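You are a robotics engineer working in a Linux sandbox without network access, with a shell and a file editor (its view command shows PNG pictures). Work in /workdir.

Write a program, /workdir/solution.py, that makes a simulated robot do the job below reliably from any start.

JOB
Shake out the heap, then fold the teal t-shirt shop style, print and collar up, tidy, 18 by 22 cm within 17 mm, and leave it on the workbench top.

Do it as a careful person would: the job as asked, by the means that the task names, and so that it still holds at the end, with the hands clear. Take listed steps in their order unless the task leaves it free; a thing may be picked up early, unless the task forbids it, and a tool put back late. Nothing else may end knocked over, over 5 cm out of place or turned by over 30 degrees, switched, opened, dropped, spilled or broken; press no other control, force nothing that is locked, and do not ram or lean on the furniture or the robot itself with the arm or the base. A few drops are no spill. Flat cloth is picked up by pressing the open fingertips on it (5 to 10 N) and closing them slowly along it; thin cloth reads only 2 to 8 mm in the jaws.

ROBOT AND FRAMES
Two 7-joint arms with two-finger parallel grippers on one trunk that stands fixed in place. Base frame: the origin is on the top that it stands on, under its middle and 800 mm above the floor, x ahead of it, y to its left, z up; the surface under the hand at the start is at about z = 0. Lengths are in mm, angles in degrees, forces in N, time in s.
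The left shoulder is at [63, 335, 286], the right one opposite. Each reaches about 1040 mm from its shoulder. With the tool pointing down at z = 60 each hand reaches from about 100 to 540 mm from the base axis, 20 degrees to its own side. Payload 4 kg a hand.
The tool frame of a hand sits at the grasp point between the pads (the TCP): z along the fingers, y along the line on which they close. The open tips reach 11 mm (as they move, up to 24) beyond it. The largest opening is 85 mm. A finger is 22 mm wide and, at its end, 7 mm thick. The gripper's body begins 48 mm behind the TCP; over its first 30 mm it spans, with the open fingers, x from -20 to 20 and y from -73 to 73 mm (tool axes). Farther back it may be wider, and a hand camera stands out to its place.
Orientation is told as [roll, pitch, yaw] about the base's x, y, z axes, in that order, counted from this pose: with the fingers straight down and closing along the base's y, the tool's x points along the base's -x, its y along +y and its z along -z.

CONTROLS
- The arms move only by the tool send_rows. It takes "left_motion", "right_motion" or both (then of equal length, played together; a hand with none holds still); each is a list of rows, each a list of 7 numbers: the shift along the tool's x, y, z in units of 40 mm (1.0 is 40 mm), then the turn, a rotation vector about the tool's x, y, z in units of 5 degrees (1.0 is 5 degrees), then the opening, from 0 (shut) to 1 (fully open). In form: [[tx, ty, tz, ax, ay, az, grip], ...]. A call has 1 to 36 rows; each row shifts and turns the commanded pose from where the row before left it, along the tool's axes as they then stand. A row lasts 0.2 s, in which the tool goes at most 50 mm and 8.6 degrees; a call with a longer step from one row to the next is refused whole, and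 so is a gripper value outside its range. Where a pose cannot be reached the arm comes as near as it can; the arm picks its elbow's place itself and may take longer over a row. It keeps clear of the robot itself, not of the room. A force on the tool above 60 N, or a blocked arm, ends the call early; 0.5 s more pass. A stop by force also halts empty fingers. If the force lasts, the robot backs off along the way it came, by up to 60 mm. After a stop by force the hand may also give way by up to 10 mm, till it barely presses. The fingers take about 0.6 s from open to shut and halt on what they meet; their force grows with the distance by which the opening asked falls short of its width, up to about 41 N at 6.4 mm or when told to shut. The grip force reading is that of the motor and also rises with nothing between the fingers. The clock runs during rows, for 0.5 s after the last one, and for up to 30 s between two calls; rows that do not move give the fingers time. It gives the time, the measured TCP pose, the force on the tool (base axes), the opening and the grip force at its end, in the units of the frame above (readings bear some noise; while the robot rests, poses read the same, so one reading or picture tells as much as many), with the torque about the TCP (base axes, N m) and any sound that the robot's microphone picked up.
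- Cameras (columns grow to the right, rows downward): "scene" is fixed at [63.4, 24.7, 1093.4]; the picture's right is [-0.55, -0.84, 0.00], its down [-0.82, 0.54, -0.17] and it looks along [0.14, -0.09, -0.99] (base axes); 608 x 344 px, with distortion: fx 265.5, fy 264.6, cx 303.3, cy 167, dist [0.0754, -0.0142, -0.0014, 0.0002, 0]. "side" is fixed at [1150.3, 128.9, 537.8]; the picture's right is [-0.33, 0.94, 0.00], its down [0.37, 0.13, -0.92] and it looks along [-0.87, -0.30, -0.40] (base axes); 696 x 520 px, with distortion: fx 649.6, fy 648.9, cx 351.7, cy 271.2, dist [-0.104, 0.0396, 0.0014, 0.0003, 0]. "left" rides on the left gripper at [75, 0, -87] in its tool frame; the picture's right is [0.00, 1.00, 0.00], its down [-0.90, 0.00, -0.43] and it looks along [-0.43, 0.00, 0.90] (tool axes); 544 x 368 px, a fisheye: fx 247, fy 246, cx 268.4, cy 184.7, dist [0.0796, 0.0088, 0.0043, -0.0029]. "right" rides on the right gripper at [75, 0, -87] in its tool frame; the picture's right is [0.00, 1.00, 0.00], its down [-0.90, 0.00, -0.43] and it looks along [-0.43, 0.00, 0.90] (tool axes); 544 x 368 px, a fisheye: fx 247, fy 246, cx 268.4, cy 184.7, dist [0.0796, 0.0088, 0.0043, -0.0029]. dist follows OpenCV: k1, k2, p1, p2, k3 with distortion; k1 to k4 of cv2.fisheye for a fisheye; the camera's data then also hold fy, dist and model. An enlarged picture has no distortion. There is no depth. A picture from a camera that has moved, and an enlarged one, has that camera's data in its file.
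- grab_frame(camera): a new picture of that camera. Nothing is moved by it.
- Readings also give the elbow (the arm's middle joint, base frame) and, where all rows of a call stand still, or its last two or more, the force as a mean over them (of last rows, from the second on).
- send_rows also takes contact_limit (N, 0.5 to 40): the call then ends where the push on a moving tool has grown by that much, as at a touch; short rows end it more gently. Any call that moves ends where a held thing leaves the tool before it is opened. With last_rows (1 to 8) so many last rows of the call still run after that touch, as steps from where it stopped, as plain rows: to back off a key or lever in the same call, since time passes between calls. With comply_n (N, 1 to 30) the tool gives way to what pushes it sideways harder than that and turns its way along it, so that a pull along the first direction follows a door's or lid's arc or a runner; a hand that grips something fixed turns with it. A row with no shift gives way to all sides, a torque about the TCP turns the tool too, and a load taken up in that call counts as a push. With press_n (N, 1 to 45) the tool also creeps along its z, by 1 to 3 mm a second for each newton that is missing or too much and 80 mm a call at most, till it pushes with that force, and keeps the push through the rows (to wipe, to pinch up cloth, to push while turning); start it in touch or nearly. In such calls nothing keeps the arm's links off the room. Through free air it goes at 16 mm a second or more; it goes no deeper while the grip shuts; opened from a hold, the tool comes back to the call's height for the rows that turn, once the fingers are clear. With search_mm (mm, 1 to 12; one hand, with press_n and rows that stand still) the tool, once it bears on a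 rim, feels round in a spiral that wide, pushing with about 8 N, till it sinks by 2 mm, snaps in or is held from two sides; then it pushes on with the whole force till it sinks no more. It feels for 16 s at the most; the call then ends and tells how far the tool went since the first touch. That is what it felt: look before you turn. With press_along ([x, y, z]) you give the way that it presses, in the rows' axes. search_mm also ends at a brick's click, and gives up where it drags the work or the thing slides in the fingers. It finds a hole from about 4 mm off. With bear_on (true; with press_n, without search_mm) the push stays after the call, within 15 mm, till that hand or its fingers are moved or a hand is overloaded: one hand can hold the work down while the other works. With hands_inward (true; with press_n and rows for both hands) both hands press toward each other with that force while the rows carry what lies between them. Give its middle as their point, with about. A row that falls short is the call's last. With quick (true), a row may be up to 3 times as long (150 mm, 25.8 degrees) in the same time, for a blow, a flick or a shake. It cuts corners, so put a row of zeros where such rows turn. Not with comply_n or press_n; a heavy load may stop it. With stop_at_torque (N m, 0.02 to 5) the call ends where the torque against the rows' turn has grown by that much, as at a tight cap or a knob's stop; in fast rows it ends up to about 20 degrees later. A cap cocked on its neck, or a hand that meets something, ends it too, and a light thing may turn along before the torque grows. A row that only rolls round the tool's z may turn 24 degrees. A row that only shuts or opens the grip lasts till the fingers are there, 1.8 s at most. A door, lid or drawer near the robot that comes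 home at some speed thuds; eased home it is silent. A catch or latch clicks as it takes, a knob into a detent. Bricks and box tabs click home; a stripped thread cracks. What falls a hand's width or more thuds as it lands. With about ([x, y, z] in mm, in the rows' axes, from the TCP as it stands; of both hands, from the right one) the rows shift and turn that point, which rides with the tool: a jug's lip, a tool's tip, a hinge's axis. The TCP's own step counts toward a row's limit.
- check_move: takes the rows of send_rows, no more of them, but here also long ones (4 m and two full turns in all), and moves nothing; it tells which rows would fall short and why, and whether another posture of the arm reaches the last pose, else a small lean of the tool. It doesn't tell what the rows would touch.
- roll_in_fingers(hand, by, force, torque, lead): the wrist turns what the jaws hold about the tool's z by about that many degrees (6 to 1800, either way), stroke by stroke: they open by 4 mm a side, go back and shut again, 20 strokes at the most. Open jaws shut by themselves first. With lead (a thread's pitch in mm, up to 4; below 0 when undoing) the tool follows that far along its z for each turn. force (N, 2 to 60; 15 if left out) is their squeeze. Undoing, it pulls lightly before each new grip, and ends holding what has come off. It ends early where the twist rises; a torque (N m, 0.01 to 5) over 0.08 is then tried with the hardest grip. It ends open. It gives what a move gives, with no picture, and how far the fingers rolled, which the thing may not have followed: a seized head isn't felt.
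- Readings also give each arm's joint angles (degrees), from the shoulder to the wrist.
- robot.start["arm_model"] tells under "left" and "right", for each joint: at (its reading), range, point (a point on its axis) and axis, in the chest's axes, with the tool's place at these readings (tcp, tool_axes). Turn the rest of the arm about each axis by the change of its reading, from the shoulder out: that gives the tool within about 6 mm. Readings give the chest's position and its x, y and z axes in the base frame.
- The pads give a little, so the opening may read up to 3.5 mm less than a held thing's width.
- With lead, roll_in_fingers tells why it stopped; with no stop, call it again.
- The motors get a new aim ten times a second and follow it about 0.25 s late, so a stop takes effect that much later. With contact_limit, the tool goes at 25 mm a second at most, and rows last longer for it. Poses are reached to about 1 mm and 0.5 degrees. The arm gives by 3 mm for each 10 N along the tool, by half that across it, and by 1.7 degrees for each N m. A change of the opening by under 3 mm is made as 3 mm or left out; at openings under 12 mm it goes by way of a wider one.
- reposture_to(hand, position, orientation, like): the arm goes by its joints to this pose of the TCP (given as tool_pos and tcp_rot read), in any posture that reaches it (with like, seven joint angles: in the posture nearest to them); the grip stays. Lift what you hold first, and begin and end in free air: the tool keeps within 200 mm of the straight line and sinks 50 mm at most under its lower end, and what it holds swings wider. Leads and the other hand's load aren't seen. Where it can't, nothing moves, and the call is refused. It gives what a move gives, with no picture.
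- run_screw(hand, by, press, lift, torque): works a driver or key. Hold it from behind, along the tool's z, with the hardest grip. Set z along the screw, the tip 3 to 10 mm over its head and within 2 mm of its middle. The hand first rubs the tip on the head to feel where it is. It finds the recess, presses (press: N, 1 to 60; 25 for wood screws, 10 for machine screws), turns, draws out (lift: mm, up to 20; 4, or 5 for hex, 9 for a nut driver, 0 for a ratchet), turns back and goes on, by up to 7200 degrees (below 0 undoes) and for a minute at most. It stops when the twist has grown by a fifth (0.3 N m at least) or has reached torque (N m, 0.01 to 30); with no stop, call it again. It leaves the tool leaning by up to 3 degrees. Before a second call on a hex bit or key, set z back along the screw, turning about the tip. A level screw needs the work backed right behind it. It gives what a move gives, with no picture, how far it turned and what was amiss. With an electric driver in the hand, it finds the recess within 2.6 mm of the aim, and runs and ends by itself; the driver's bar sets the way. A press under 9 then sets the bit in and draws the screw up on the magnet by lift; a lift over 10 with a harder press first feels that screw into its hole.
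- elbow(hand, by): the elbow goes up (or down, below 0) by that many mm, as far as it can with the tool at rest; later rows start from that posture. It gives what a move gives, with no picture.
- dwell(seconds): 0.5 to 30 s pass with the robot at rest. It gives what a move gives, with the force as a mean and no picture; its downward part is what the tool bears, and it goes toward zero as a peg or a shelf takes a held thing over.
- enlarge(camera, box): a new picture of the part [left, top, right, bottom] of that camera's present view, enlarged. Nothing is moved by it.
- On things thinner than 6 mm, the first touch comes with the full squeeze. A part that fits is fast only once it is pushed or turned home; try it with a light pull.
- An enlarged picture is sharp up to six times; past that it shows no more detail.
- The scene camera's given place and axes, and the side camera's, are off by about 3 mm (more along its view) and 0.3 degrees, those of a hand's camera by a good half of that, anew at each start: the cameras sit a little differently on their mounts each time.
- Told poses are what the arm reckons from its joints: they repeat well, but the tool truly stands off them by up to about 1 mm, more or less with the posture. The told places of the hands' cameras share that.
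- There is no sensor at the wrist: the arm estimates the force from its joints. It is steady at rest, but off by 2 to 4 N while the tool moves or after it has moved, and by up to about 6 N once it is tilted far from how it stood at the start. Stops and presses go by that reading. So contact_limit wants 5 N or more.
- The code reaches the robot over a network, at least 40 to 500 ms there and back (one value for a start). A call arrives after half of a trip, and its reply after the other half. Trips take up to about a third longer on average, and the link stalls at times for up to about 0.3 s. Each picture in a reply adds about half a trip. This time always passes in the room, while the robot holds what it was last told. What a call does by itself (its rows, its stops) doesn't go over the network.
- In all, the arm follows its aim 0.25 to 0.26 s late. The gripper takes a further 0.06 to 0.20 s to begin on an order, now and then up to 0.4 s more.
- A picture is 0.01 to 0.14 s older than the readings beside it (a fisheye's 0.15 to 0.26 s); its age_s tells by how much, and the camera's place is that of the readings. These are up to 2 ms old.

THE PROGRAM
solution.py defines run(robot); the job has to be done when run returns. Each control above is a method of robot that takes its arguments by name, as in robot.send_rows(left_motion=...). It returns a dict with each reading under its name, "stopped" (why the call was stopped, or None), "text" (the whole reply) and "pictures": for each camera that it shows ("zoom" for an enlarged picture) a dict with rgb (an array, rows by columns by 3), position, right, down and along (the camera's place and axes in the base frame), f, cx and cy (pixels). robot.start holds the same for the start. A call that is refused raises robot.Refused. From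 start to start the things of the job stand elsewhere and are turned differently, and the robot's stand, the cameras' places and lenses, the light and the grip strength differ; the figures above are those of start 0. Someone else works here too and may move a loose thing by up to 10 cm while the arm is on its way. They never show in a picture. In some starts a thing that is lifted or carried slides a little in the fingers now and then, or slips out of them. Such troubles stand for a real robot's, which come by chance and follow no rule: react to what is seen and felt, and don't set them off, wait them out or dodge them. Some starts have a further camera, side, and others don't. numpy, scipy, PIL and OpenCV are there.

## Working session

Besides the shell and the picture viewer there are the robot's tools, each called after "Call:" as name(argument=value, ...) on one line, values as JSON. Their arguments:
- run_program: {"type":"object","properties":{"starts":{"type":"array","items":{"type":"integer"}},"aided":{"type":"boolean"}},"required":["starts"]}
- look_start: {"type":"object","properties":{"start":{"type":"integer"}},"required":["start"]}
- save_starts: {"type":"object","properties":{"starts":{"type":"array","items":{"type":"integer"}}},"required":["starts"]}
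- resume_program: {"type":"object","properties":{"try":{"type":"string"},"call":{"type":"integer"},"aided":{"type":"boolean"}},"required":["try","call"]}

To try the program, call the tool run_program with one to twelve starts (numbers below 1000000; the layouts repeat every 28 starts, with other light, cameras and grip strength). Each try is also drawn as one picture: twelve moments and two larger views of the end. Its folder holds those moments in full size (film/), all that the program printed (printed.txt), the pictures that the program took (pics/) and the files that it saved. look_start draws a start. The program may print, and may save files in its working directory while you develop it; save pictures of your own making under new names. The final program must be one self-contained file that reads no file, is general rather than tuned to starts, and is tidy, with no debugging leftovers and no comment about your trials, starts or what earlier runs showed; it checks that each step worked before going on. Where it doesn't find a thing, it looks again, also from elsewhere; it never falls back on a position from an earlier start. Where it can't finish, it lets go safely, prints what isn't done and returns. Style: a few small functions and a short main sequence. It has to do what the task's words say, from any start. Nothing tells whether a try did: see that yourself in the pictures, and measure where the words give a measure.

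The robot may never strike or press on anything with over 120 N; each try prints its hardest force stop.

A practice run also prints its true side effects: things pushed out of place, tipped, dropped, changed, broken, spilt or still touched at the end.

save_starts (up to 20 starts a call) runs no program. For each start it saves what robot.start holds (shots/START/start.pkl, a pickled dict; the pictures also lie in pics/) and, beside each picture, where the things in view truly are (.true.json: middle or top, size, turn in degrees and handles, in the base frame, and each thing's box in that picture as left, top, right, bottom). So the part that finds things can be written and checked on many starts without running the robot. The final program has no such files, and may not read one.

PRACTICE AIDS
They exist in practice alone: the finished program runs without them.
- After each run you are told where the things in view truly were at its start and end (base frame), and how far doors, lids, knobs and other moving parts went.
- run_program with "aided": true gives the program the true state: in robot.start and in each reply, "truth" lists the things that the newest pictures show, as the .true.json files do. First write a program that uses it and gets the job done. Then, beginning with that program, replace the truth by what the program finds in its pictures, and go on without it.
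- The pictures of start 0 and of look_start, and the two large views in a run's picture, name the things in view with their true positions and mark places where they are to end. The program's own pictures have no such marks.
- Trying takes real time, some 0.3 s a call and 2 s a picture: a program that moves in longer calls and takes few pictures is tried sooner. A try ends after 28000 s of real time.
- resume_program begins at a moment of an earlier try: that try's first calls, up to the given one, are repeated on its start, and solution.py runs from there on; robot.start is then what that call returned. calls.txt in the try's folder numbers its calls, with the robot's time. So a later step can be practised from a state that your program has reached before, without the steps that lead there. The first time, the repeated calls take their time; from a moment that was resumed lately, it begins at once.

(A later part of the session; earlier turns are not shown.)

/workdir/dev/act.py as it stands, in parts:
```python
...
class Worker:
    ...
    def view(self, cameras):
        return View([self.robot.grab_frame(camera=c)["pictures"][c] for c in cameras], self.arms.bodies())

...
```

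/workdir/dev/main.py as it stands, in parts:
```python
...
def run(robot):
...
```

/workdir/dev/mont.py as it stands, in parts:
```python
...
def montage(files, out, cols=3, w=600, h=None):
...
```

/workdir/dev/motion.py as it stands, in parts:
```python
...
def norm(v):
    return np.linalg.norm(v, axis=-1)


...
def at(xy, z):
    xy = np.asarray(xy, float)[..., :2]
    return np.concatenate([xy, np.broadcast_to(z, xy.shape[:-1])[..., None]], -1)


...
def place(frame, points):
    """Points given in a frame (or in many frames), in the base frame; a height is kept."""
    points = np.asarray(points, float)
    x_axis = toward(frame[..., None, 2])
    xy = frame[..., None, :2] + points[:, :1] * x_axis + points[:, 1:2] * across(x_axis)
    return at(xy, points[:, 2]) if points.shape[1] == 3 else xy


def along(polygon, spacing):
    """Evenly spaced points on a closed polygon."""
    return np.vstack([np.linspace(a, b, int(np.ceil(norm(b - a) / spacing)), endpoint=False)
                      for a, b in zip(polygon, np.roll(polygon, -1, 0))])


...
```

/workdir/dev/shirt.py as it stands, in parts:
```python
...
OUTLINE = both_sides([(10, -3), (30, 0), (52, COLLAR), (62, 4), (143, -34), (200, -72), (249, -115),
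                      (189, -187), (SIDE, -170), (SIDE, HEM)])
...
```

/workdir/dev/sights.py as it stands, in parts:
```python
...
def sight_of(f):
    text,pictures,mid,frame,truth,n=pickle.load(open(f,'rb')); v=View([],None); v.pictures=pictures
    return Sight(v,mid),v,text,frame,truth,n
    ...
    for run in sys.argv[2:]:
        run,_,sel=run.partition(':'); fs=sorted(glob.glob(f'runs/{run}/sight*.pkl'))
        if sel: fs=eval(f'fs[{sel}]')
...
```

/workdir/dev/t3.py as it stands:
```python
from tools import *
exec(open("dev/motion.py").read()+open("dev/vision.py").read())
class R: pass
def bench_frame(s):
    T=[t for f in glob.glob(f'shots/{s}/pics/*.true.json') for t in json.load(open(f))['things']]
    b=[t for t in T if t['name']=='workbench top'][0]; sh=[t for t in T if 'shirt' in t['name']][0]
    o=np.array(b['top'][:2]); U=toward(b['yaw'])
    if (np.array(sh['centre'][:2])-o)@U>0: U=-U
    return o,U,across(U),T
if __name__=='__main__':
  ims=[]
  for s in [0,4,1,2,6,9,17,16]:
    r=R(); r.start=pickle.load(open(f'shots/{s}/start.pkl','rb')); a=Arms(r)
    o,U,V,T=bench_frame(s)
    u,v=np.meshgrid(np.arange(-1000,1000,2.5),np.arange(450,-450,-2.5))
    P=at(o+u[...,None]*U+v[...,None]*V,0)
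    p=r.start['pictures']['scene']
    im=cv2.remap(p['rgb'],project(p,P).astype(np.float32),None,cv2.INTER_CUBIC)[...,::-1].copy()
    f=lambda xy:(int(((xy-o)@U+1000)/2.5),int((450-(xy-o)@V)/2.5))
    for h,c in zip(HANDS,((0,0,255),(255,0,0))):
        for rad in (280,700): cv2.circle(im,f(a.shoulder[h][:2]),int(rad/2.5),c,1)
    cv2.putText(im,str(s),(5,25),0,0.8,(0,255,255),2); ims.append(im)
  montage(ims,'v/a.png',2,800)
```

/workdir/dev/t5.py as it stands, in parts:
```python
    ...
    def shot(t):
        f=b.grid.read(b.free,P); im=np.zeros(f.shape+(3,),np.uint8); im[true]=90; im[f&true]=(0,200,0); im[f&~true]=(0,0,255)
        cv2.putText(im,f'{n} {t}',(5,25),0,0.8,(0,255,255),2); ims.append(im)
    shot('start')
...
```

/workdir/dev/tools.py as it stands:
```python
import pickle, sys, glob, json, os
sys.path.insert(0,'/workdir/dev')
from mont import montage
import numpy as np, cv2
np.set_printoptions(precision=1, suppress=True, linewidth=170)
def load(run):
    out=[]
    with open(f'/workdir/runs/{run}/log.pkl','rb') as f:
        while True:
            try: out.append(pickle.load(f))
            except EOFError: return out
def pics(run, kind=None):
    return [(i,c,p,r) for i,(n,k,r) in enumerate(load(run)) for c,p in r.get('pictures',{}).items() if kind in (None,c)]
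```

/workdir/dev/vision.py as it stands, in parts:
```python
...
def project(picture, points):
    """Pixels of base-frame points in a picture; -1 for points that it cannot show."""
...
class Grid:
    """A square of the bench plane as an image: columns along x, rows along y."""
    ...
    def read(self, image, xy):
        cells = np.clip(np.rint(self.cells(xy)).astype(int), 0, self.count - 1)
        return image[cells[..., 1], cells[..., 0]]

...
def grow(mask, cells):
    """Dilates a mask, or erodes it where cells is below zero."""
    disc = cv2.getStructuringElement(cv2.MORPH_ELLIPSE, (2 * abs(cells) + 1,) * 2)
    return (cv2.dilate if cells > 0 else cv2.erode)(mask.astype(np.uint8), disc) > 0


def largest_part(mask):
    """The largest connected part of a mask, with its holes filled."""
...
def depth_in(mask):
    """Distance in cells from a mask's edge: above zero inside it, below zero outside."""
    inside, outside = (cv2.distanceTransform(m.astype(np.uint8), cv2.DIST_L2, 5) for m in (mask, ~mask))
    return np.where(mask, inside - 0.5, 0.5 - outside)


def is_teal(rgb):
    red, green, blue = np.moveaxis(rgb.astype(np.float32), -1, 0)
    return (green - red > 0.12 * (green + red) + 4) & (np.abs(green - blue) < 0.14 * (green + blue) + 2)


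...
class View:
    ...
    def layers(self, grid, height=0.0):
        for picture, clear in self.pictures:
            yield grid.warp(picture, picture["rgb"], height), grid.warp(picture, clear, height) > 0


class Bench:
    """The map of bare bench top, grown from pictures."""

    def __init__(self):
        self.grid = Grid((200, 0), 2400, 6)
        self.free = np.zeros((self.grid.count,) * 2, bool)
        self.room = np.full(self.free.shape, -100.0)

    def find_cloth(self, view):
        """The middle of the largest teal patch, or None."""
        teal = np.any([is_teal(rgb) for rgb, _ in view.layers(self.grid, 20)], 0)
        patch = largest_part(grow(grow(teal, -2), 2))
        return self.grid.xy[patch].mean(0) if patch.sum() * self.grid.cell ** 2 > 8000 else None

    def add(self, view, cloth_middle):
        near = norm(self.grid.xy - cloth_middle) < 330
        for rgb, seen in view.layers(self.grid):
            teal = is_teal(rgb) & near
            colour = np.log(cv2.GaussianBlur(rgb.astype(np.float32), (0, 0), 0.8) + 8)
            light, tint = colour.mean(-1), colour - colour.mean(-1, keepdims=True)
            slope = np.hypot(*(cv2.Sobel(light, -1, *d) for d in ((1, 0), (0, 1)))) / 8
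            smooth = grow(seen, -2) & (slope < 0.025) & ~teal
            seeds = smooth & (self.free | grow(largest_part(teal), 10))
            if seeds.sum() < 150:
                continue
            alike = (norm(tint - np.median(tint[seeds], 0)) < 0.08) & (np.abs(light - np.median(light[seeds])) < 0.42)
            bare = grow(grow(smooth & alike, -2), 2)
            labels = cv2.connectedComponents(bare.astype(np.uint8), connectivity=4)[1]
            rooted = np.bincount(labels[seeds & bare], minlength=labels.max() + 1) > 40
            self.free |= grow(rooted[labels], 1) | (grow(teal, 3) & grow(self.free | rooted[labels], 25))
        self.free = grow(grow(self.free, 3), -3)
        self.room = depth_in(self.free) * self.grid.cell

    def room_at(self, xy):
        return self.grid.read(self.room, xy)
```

View /workdir/v/a.png

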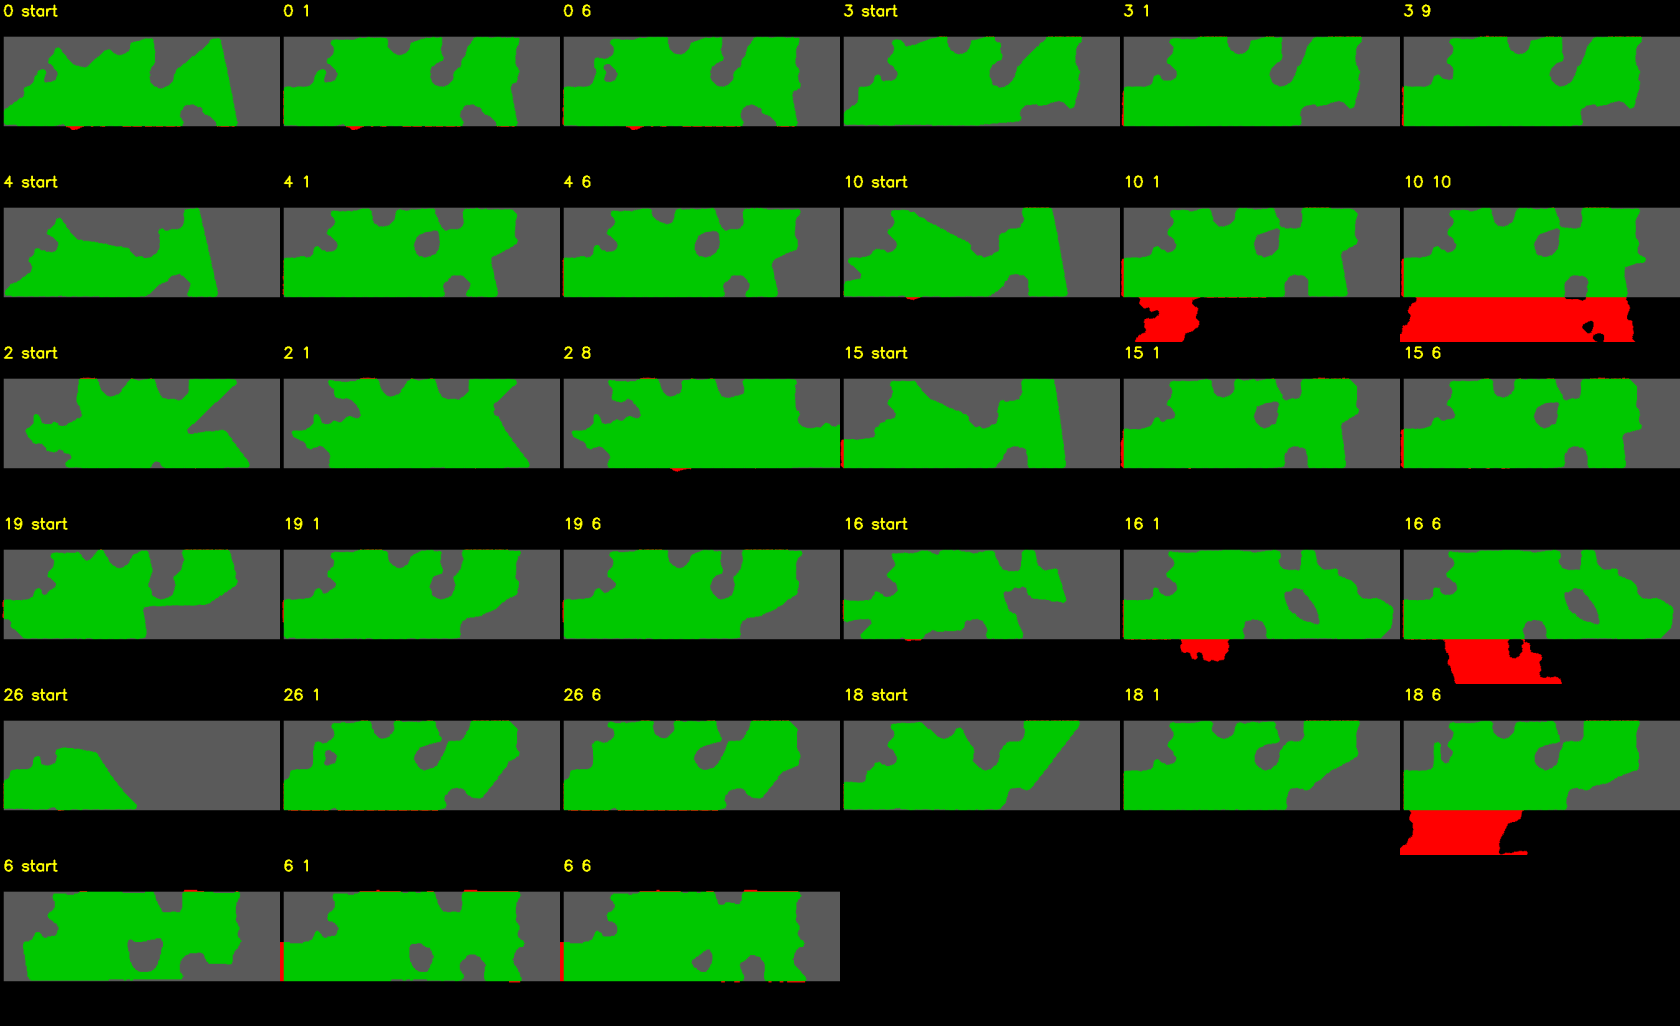

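View /workdir/v/b.png

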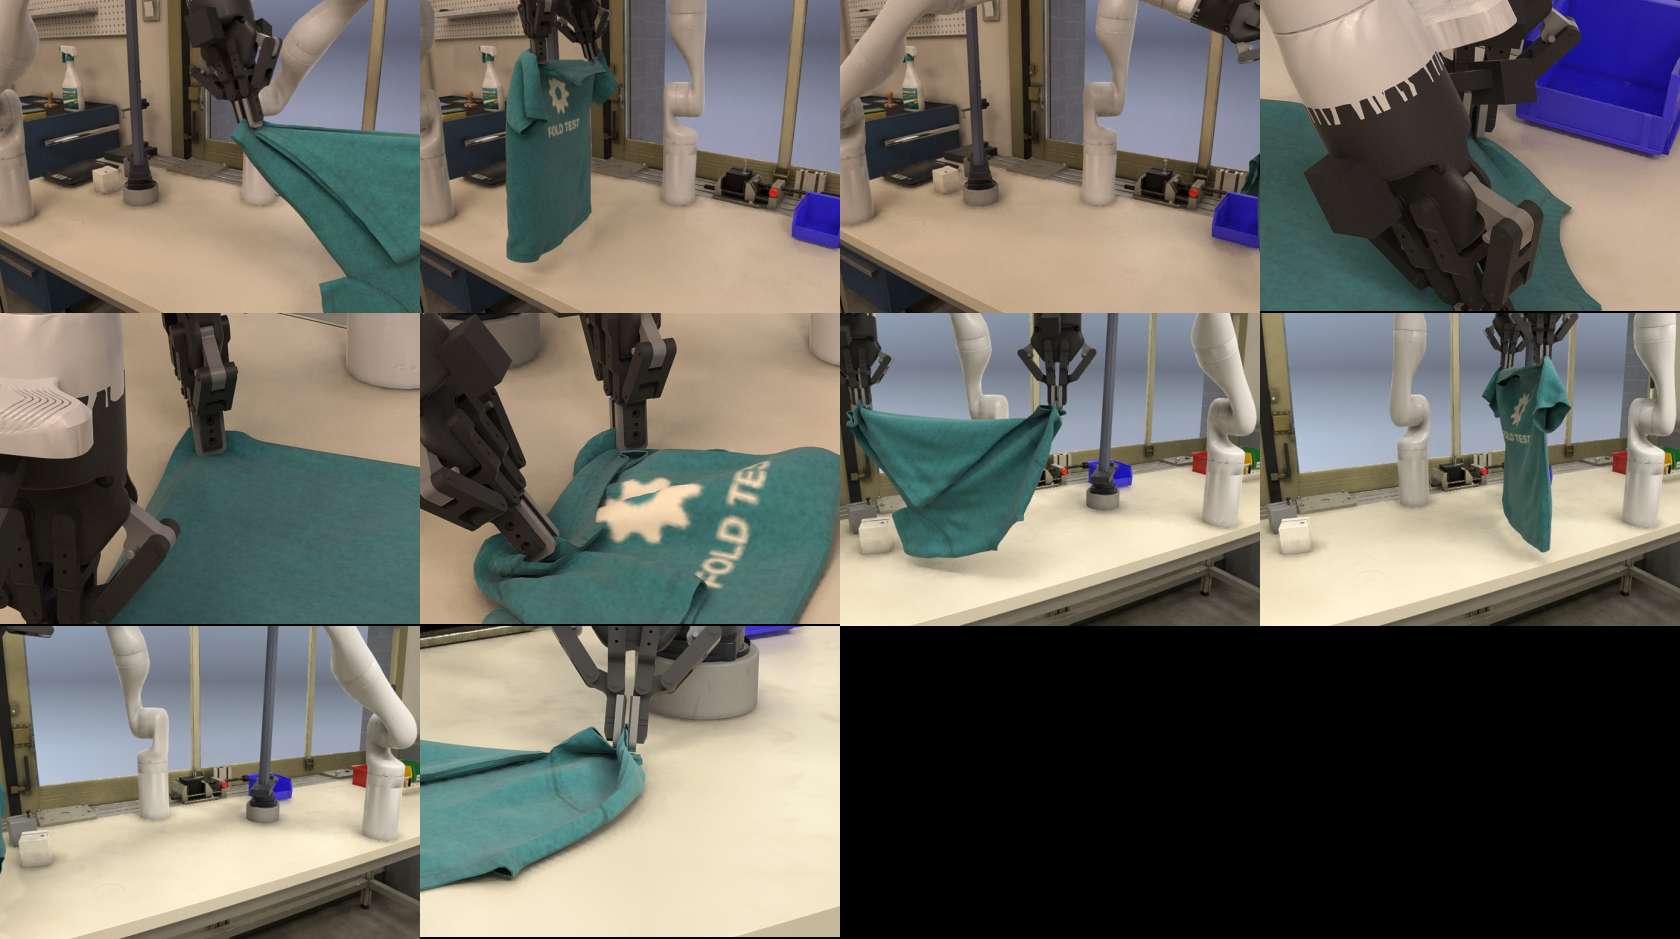

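```bash
cd /workdir && cat > dev/close.py <<'E'
from sights import *
# args: cols half run:index[:camidx] ... shirt-frame aligned raw view from one hand camera
cols,half=int(sys.argv[1]),float(sys.argv[2]); ims=[]
for a in sys.argv[3:]:
    run,i,*rest=a.split(':'); f=sorted(glob.glob(f'runs/{run}/sight*.pkl'))[int(i)]
    s,v,text,frame,truth,n=sight_of(f); cy=float(rest[0]) if rest else -200; asp=float(rest[1]) if len(rest)>1 else 1
    x,y=np.meshgrid(np.arange(-half,half,1.),np.arange(cy+half*asp,cy-half*asp,-1.)); P=at(place(frame,np.stack([x,y],-1).reshape(-1,2)).reshape(x.shape+(2,)),4)
    im=np.zeros(x.shape+(3,),np.uint8); order=sorted(v.pictures,key=lambda pc:(pc[0].get('model')=='fisheye',cv2.remap(pc[1],project(pc[0],P).astype('f4'),None,0).sum()))
    for p,c in order:
        m=project(p,P).astype('f4'); k=cv2.remap(c,m,None,0)>0; im[k]=cv2.remap(p['rgb'],m,None,cv2.INTER_CUBIC)[k]
    im=np.clip(im[...,::-1]*(125/np.median(im[...,1][is_teal(im)])),0,255).astype(np.uint8).copy()
    for q in along(OUTLINE,14): cv2.circle(im,(int(q[0]+half),int(cy+half*asp-q[1])),1,(0,0,255),-1)
    cv2.putText(im,f"{run[9:]} #{n}",(4,22),0,0.7,(0,255,255),2); ims.append(im)
montage(ims,'v/a.png',cols,min(1700//cols,int(2*half)))
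E
rm -f v/a.png; python3 dev/close.py 3 280 006_start3:3:-110:0.55 006_start18:3:-110:0.55 006_start2:3:-110:0.55 006_start2:4:-110:0.55 006_start18:4:-110:0.55 006_start4:4:-110:0.55 006_start3:2:-110:0.55 006_start2:2:-110:0.55 006_start4:2:-110:0.55 006_start3:7 006_start2:7 006_start2:6
```

```text
(no output)
```

View /workdir/v/a.png

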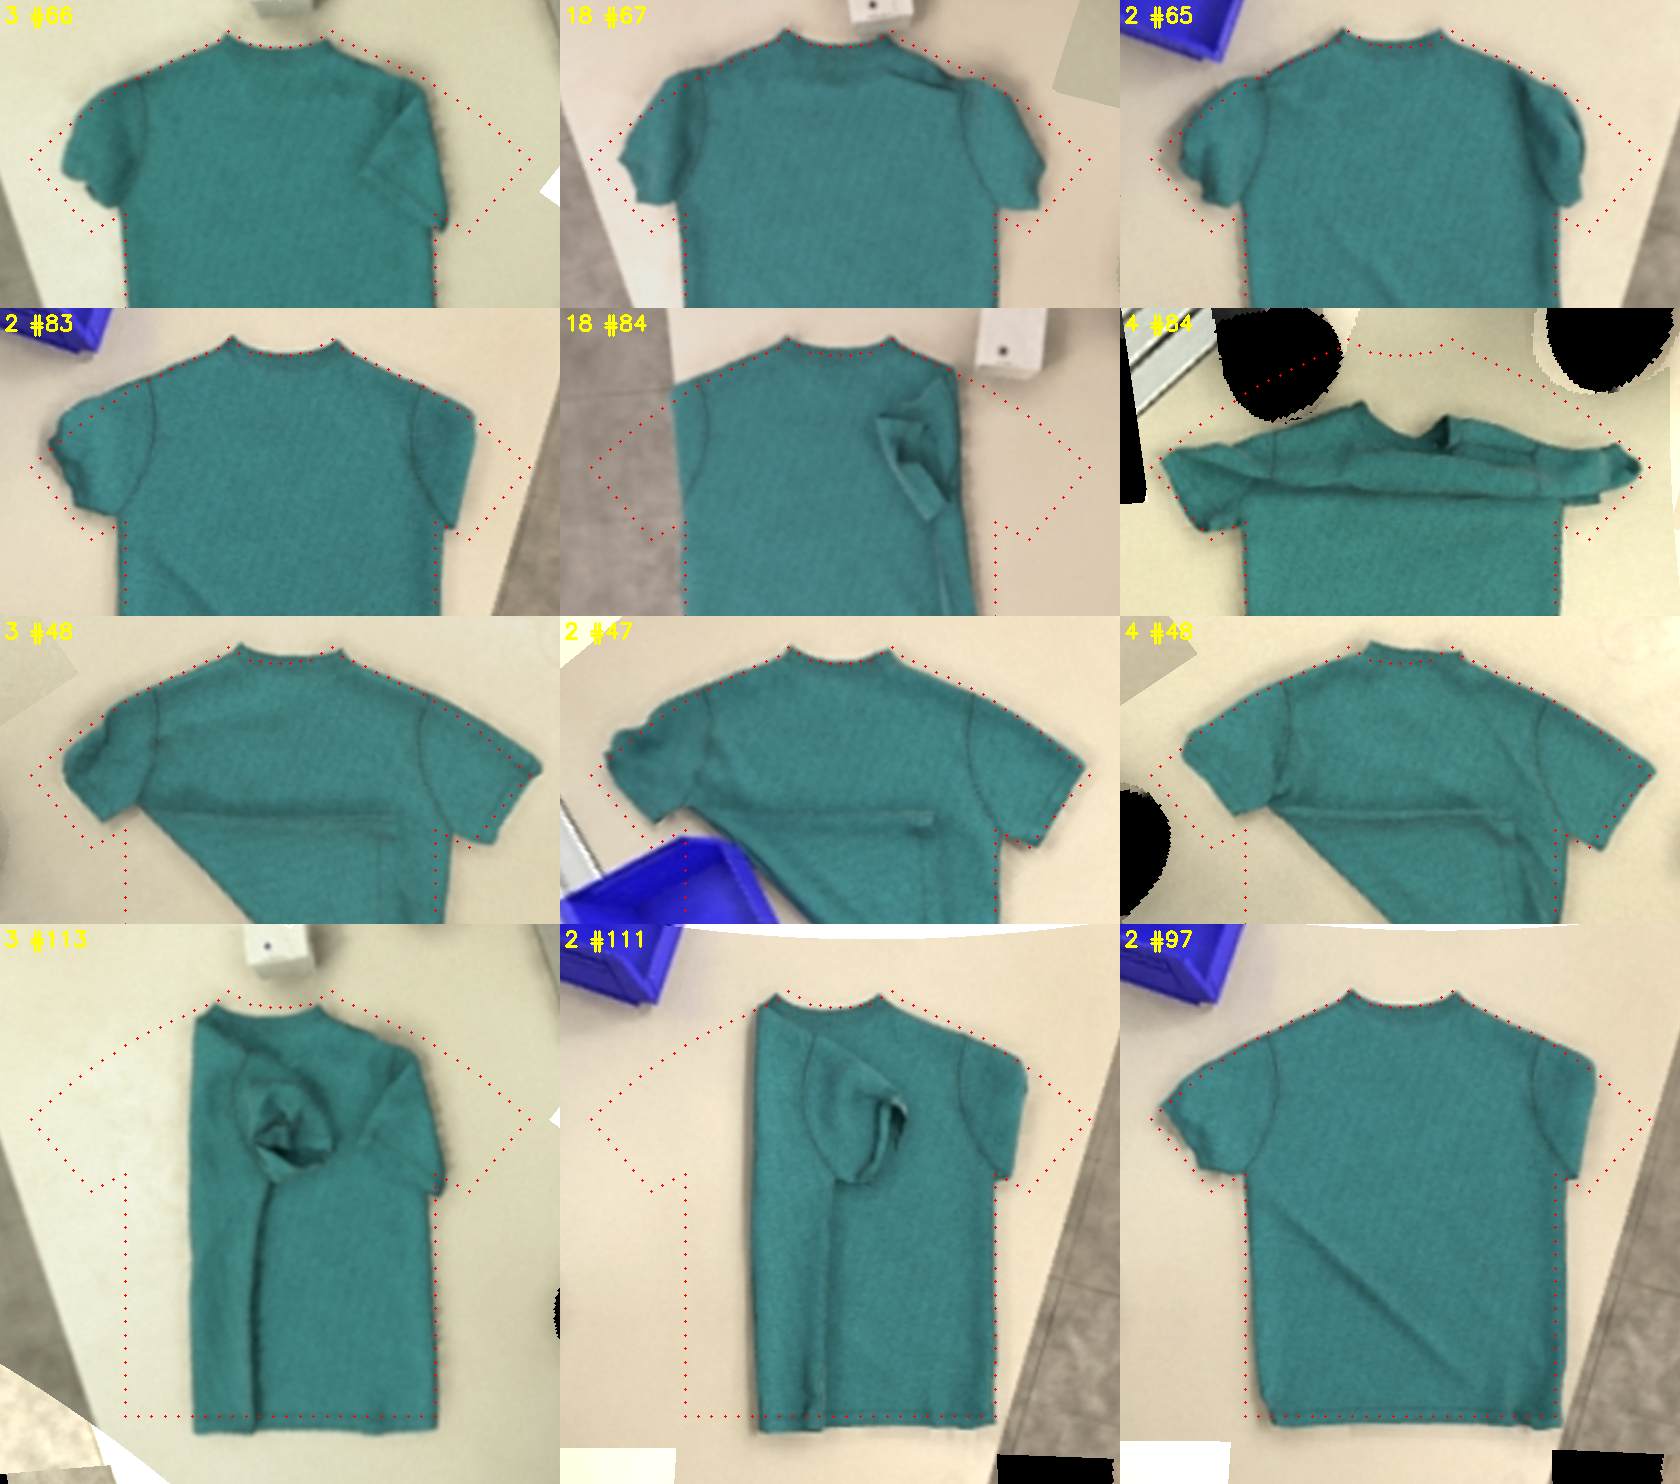

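```bash
cd /workdir && grep "^#" runs/006_start3/log.txt | sed -n '1,66p' | awk '{printf "%s %s %s %s| ", $1,substr($2,1,5),$3,$4}'; echo; grep -h "^TRUTH" runs/006_start3/log.txt runs/006_start2/log.txt | cut -c1-50 | tr '\n' ';'; grep -A2 "^#8[5-9]\|^#9[0]" runs/006_start18/log.txt | cut -c1-170; grep -A1 " elbow" runs/006_start{3,4,6,2}/log.txt | cut -c1-170 | head -12
```

```text
#1 repos t=3.7 real=4| #2 repos t=17.2 real=16| #3 send_ t=18.2 real=17| #4 grab_ t=None real=18| #5 grab_ t=None real=21| #6 grab_ t=None real=23| #7 repos t=22.8 real=28| #8 repos t=28.2 real=34| #9 send_ t=29.1 real=36| #10 grab_ t=None real=37| #11 grab_ t=None real=39| #12 grab_ t=None real=41| #13 repos t=37.8 real=53| #14 repos t=41.6 real=59| #15 send_ t=42.9 real=62| #16 send_ t=45.3 real=81| #17 send_ t=48.4 real=113| #18 send_ t=51.7 real=149| #19 send_ t=54.9 real=172| #20 send_ t=56.7 real=185| #21 send_ t=61.2 real=224| #22 send_ t=64.1 real=244| #23 repos t=72.5 real=255| #24 repos t=78.9 real=261| #25 send_ t=80.5 real=262| #26 grab_ t=None real=264| #27 grab_ t=None real=265| #28 grab_ t=None real=267| #29 repos t=92.3 real=280| #30 repos t=96.6 real=286| #31 send_ t=98.2 real=290| #32 send_ t=100.0 real=304| #33 send_ t=101.8 real=320| #34 send_ t=109.5 real=409| #35 send_ t=112.9 real=440| #36 send_ t=115.2 real=465| #37 send_ t=116.2 real=476| #38 send_ t=117.7 real=492| #39 grab_ t=None real=496| #40 send_ t=122.1 real=536| #41 enlar t=None real=540| #42 send_ t=125.6 real=555| #43 repos t=134.6 real=564| #44 repos t=138.3 real=568| #45 send_ t=139.8 real=569| #46 grab_ t=None real=570| #47 grab_ t=None real=571| #48 grab_ t=None real=573| #49 repos t=149.6 real=584| #50 repos t=152.3 real=587| #51 send_ t=153.9 real=590| #52 send_ t=155.6 real=598| #53 send_ t=157.3 real=608|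 #54 send_ t=165.5 real=668| #55 send_ t=170.5 real=712| #56 send_ t=172.2 real=724| #57 grab_ t=None real=726| #58 send_ t=177.0 real=757| #59 enlar t=None real=760| #60 send_ t=180.1 real=778| #61 repos t=185.6 real=784| #62 repos t=189.2 real=789| #63 send_ t=190.6 real=791| #64 grab_ t=None real=792| #65 grab_ t=None real=794| #66 grab_ t=None real=796| 
TRUTH open=0.21 top=111.0 size=[ 89. 223.] {'centr;TRUTH open=0.38 top=53.0 size=[464. 168.] {'centre;TRUTH open=0.7 top=26.0 size=[473. 336.] {'centre';TRUTH open=0.88 top=26.0 size=[378. 329.] {'centre;TRUTH open=0.88 top=26.0 size=[378. 329.] {'centre;TRUTH open=0.88 top=26.0 size=[378. 329.] {'centre;TRUTH open=0.88 top=25.0 size=[380. 329.] {'centre;TRUTH open=0.67 top=39.0 size=[377. 217.] {'centre;TRUTH open=0.33 top=60.0 size=[147. 239.] {'centre;TRUTH open=0.21 top=111.0 size=[ 90. 223.] {'centr;TRUTH open=0.34 top=70.0 size=[452. 130.] {'centre;TRUTH open=0.7 top=27.0 size=[221. 483.] {'centre';TRUTH open=0.9 top=31.0 size=[331. 373.] {'centre';TRUTH open=0.94 top=31.0 size=[419. 339.] {'centre;TRUTH open=0.94 top=31.0 size=[419. 339.] {'centre;TRUTH open=0.94 top=24.0 size=[418. 337.] {'centre;TRUTH open=0.7 top=27.0 size=[270. 426.] {'centre';TRUTH open=0.35 top=49.0 size=[240. 212.] {'centre;#85 reposture_to t=238.1 real=1041 hand=left position=[642, -225, 172] like=[47, 62, 0, 35, 0, 61, -26]
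     l p=[642.4, -224.4, 171.7] r=[2, 25, 159] F=[0.7, 1.3, 1.7] w=85.2 g=0.1 q=[48, 61, 6, 35, 4, 61, -27]
#86 reposture_to t=242.4 real=1046 hand=right position=[448, -393, 171] like=[-29, 16, 0, 124, 0, 37, 68]
     r p=[448.6, -393.7, 171.2] r=[0, 28, -141] F=[-0.8, -0.1, -0.6] w=85.2 g=0.1 q=[-56, 20, -34, 124, -28, 30, 88]
#87 send_rows t=244.0 real=1048 left_motion=4 right_motion=4 STOP=stopped in row 4 (right hand): the force on the tool passed its limit at 60 N (the readings are from
     l p=[642.5, -226.1, 49.7] r=[0, 20, 159] F=[-0.6, -1.3, 1.5] w=44.4 g=0.1 q=[48, 73, 6, 30, 4, 60, -28]
     r p=[453.8, -393.4, 61.5] r=[2, 28, -139] F=[-0.3, 1.2, 1.2] w=55.2 g=0.2 q=[-55, 40, -37, 130, -27, 4, 95]
--
#88 send_rows t=246.5 real=1052 left_motion=7
     l p=[640.1, -223.9, 221.1] r=[3, 27, 160] F=[-0.7, -0.9, 0.8] w=44.4 g=0.0 q=[49, 58, 6, 35, 4, 62, -27]
     stops so far: 1, the hardest at 60 N
#89 send_rows t=248.6 real=1055 right_motion=7
     r p=[453.3, -395.4, 222.1] r=[2, 28, -140] F=[-1.0, 1.2, 0.0] w=44.0 g=0.0 q=[-58, 14, -35, 119, -26, 39, 84]
     stops so far: 1, the hardest at 60 N
#90 reposture_to t=251.7 real=1062 hand=left position=[366, -12, 452] like=[44, 5, 0, 79, 0, 76, 16]
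     l p=[365.9, -11.8, 452.8] r=[0, 22, 120] F=[1.0, -1.0, -1.2] w=44.4 g=0.1 q=[42, 5, -2, 79, -6, 76, 16]
     stops so far: 1, the hardest at 60 N
```

```bash
cd /workdir && python3 - <<'E'
s=open('dev/vision.py').read()
s=s[:s.index('class Bench:')]+'''class Bench:
    """The map of bare bench top. Every picture votes on each cell that it shows."""

    def __init__(self):
        self.grid = Grid((200, 0), 2400, 6)
        self.votes = np.zeros((self.grid.count,) * 2)
        self.room = np.full(self.votes.shape, -100.0)

    def find_cloth(self, view):
        """The middle of the largest teal patch, or None."""
        teal = np.any([is_teal(rgb) for rgb, _ in view.layers(self.grid, 20)], 0)
        patch = largest_part(grow(grow(teal, -2), 2))
        return self.grid.xy[patch].mean(0) if patch.sum() * self.grid.cell ** 2 > 8000 else None

    def add(self, view, cloth_middle):
        for rgb, seen in view.layers(self.grid):
            cloth = largest_part(is_teal(rgb) & (norm(self.grid.xy - cloth_middle) < 330))
            colour = np.log(cv2.GaussianBlur(rgb.astype(np.float32), (0, 0), 0.8) + 8)
            light, tint = colour.mean(-1), colour - colour.mean(-1, keepdims=True)
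            slope = np.hypot(*(cv2.Sobel(light, -1, *d) for d in ((1, 0), (0, 1)))) / 8
            seen, cloth = grow(seen, -2), grow(cloth, 3)
            smooth = seen & (slope < 0.025) & ~cloth
            seeds = smooth & (self.room > 40 if self.room.max() > 40 else grow(cloth, 10))
            if seeds.sum() < 150:
                continue
            alike = (norm(tint - np.median(tint[seeds], 0)) < 0.08) & (np.abs(light - np.median(light[seeds])) < 0.42)
            labels = cv2.connectedComponents(grow(grow(smooth & alike, -2), 2).astype(np.uint8), connectivity=4)[1]
            roots = np.bincount(labels[seeds], minlength=labels.max() + 1)
            roots[0] = 0
            bare = grow((roots > 0.3 * roots.max())[labels], 1)
            self.votes += np.where(bare, 1, np.where(cloth, 0.2, -0.45) * seen)
            self.room = depth_in(grow(grow(self.votes > 0, 2), -2)) * self.grid.cell

    def room_at(self, xy):
        return self.grid.read(self.room, xy)
'''
open('dev/vision.py','w').write(s)
s=open('dev/t5.py').read().replace("b.grid.read(b.free,P)","b.room_at(P)>0").replace("im[f&~true]=(0,0,255)","im[f&~true]=(0,0,255)\n        for c_ in ((-700,-30),(-720,120),(101,157)): cv2.circle(im,((c_[0]+1000)//4,(450-c_[1])//4),8,(255,0,0),1)").replace("-650","-470")
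open('dev/t5.py','w').write(s)
E
rm -f v/a.png; python3 dev/t5.py 006_start{0,3,4,10,2,15,19,16,26,18,6}
```

```text
(no output)
```

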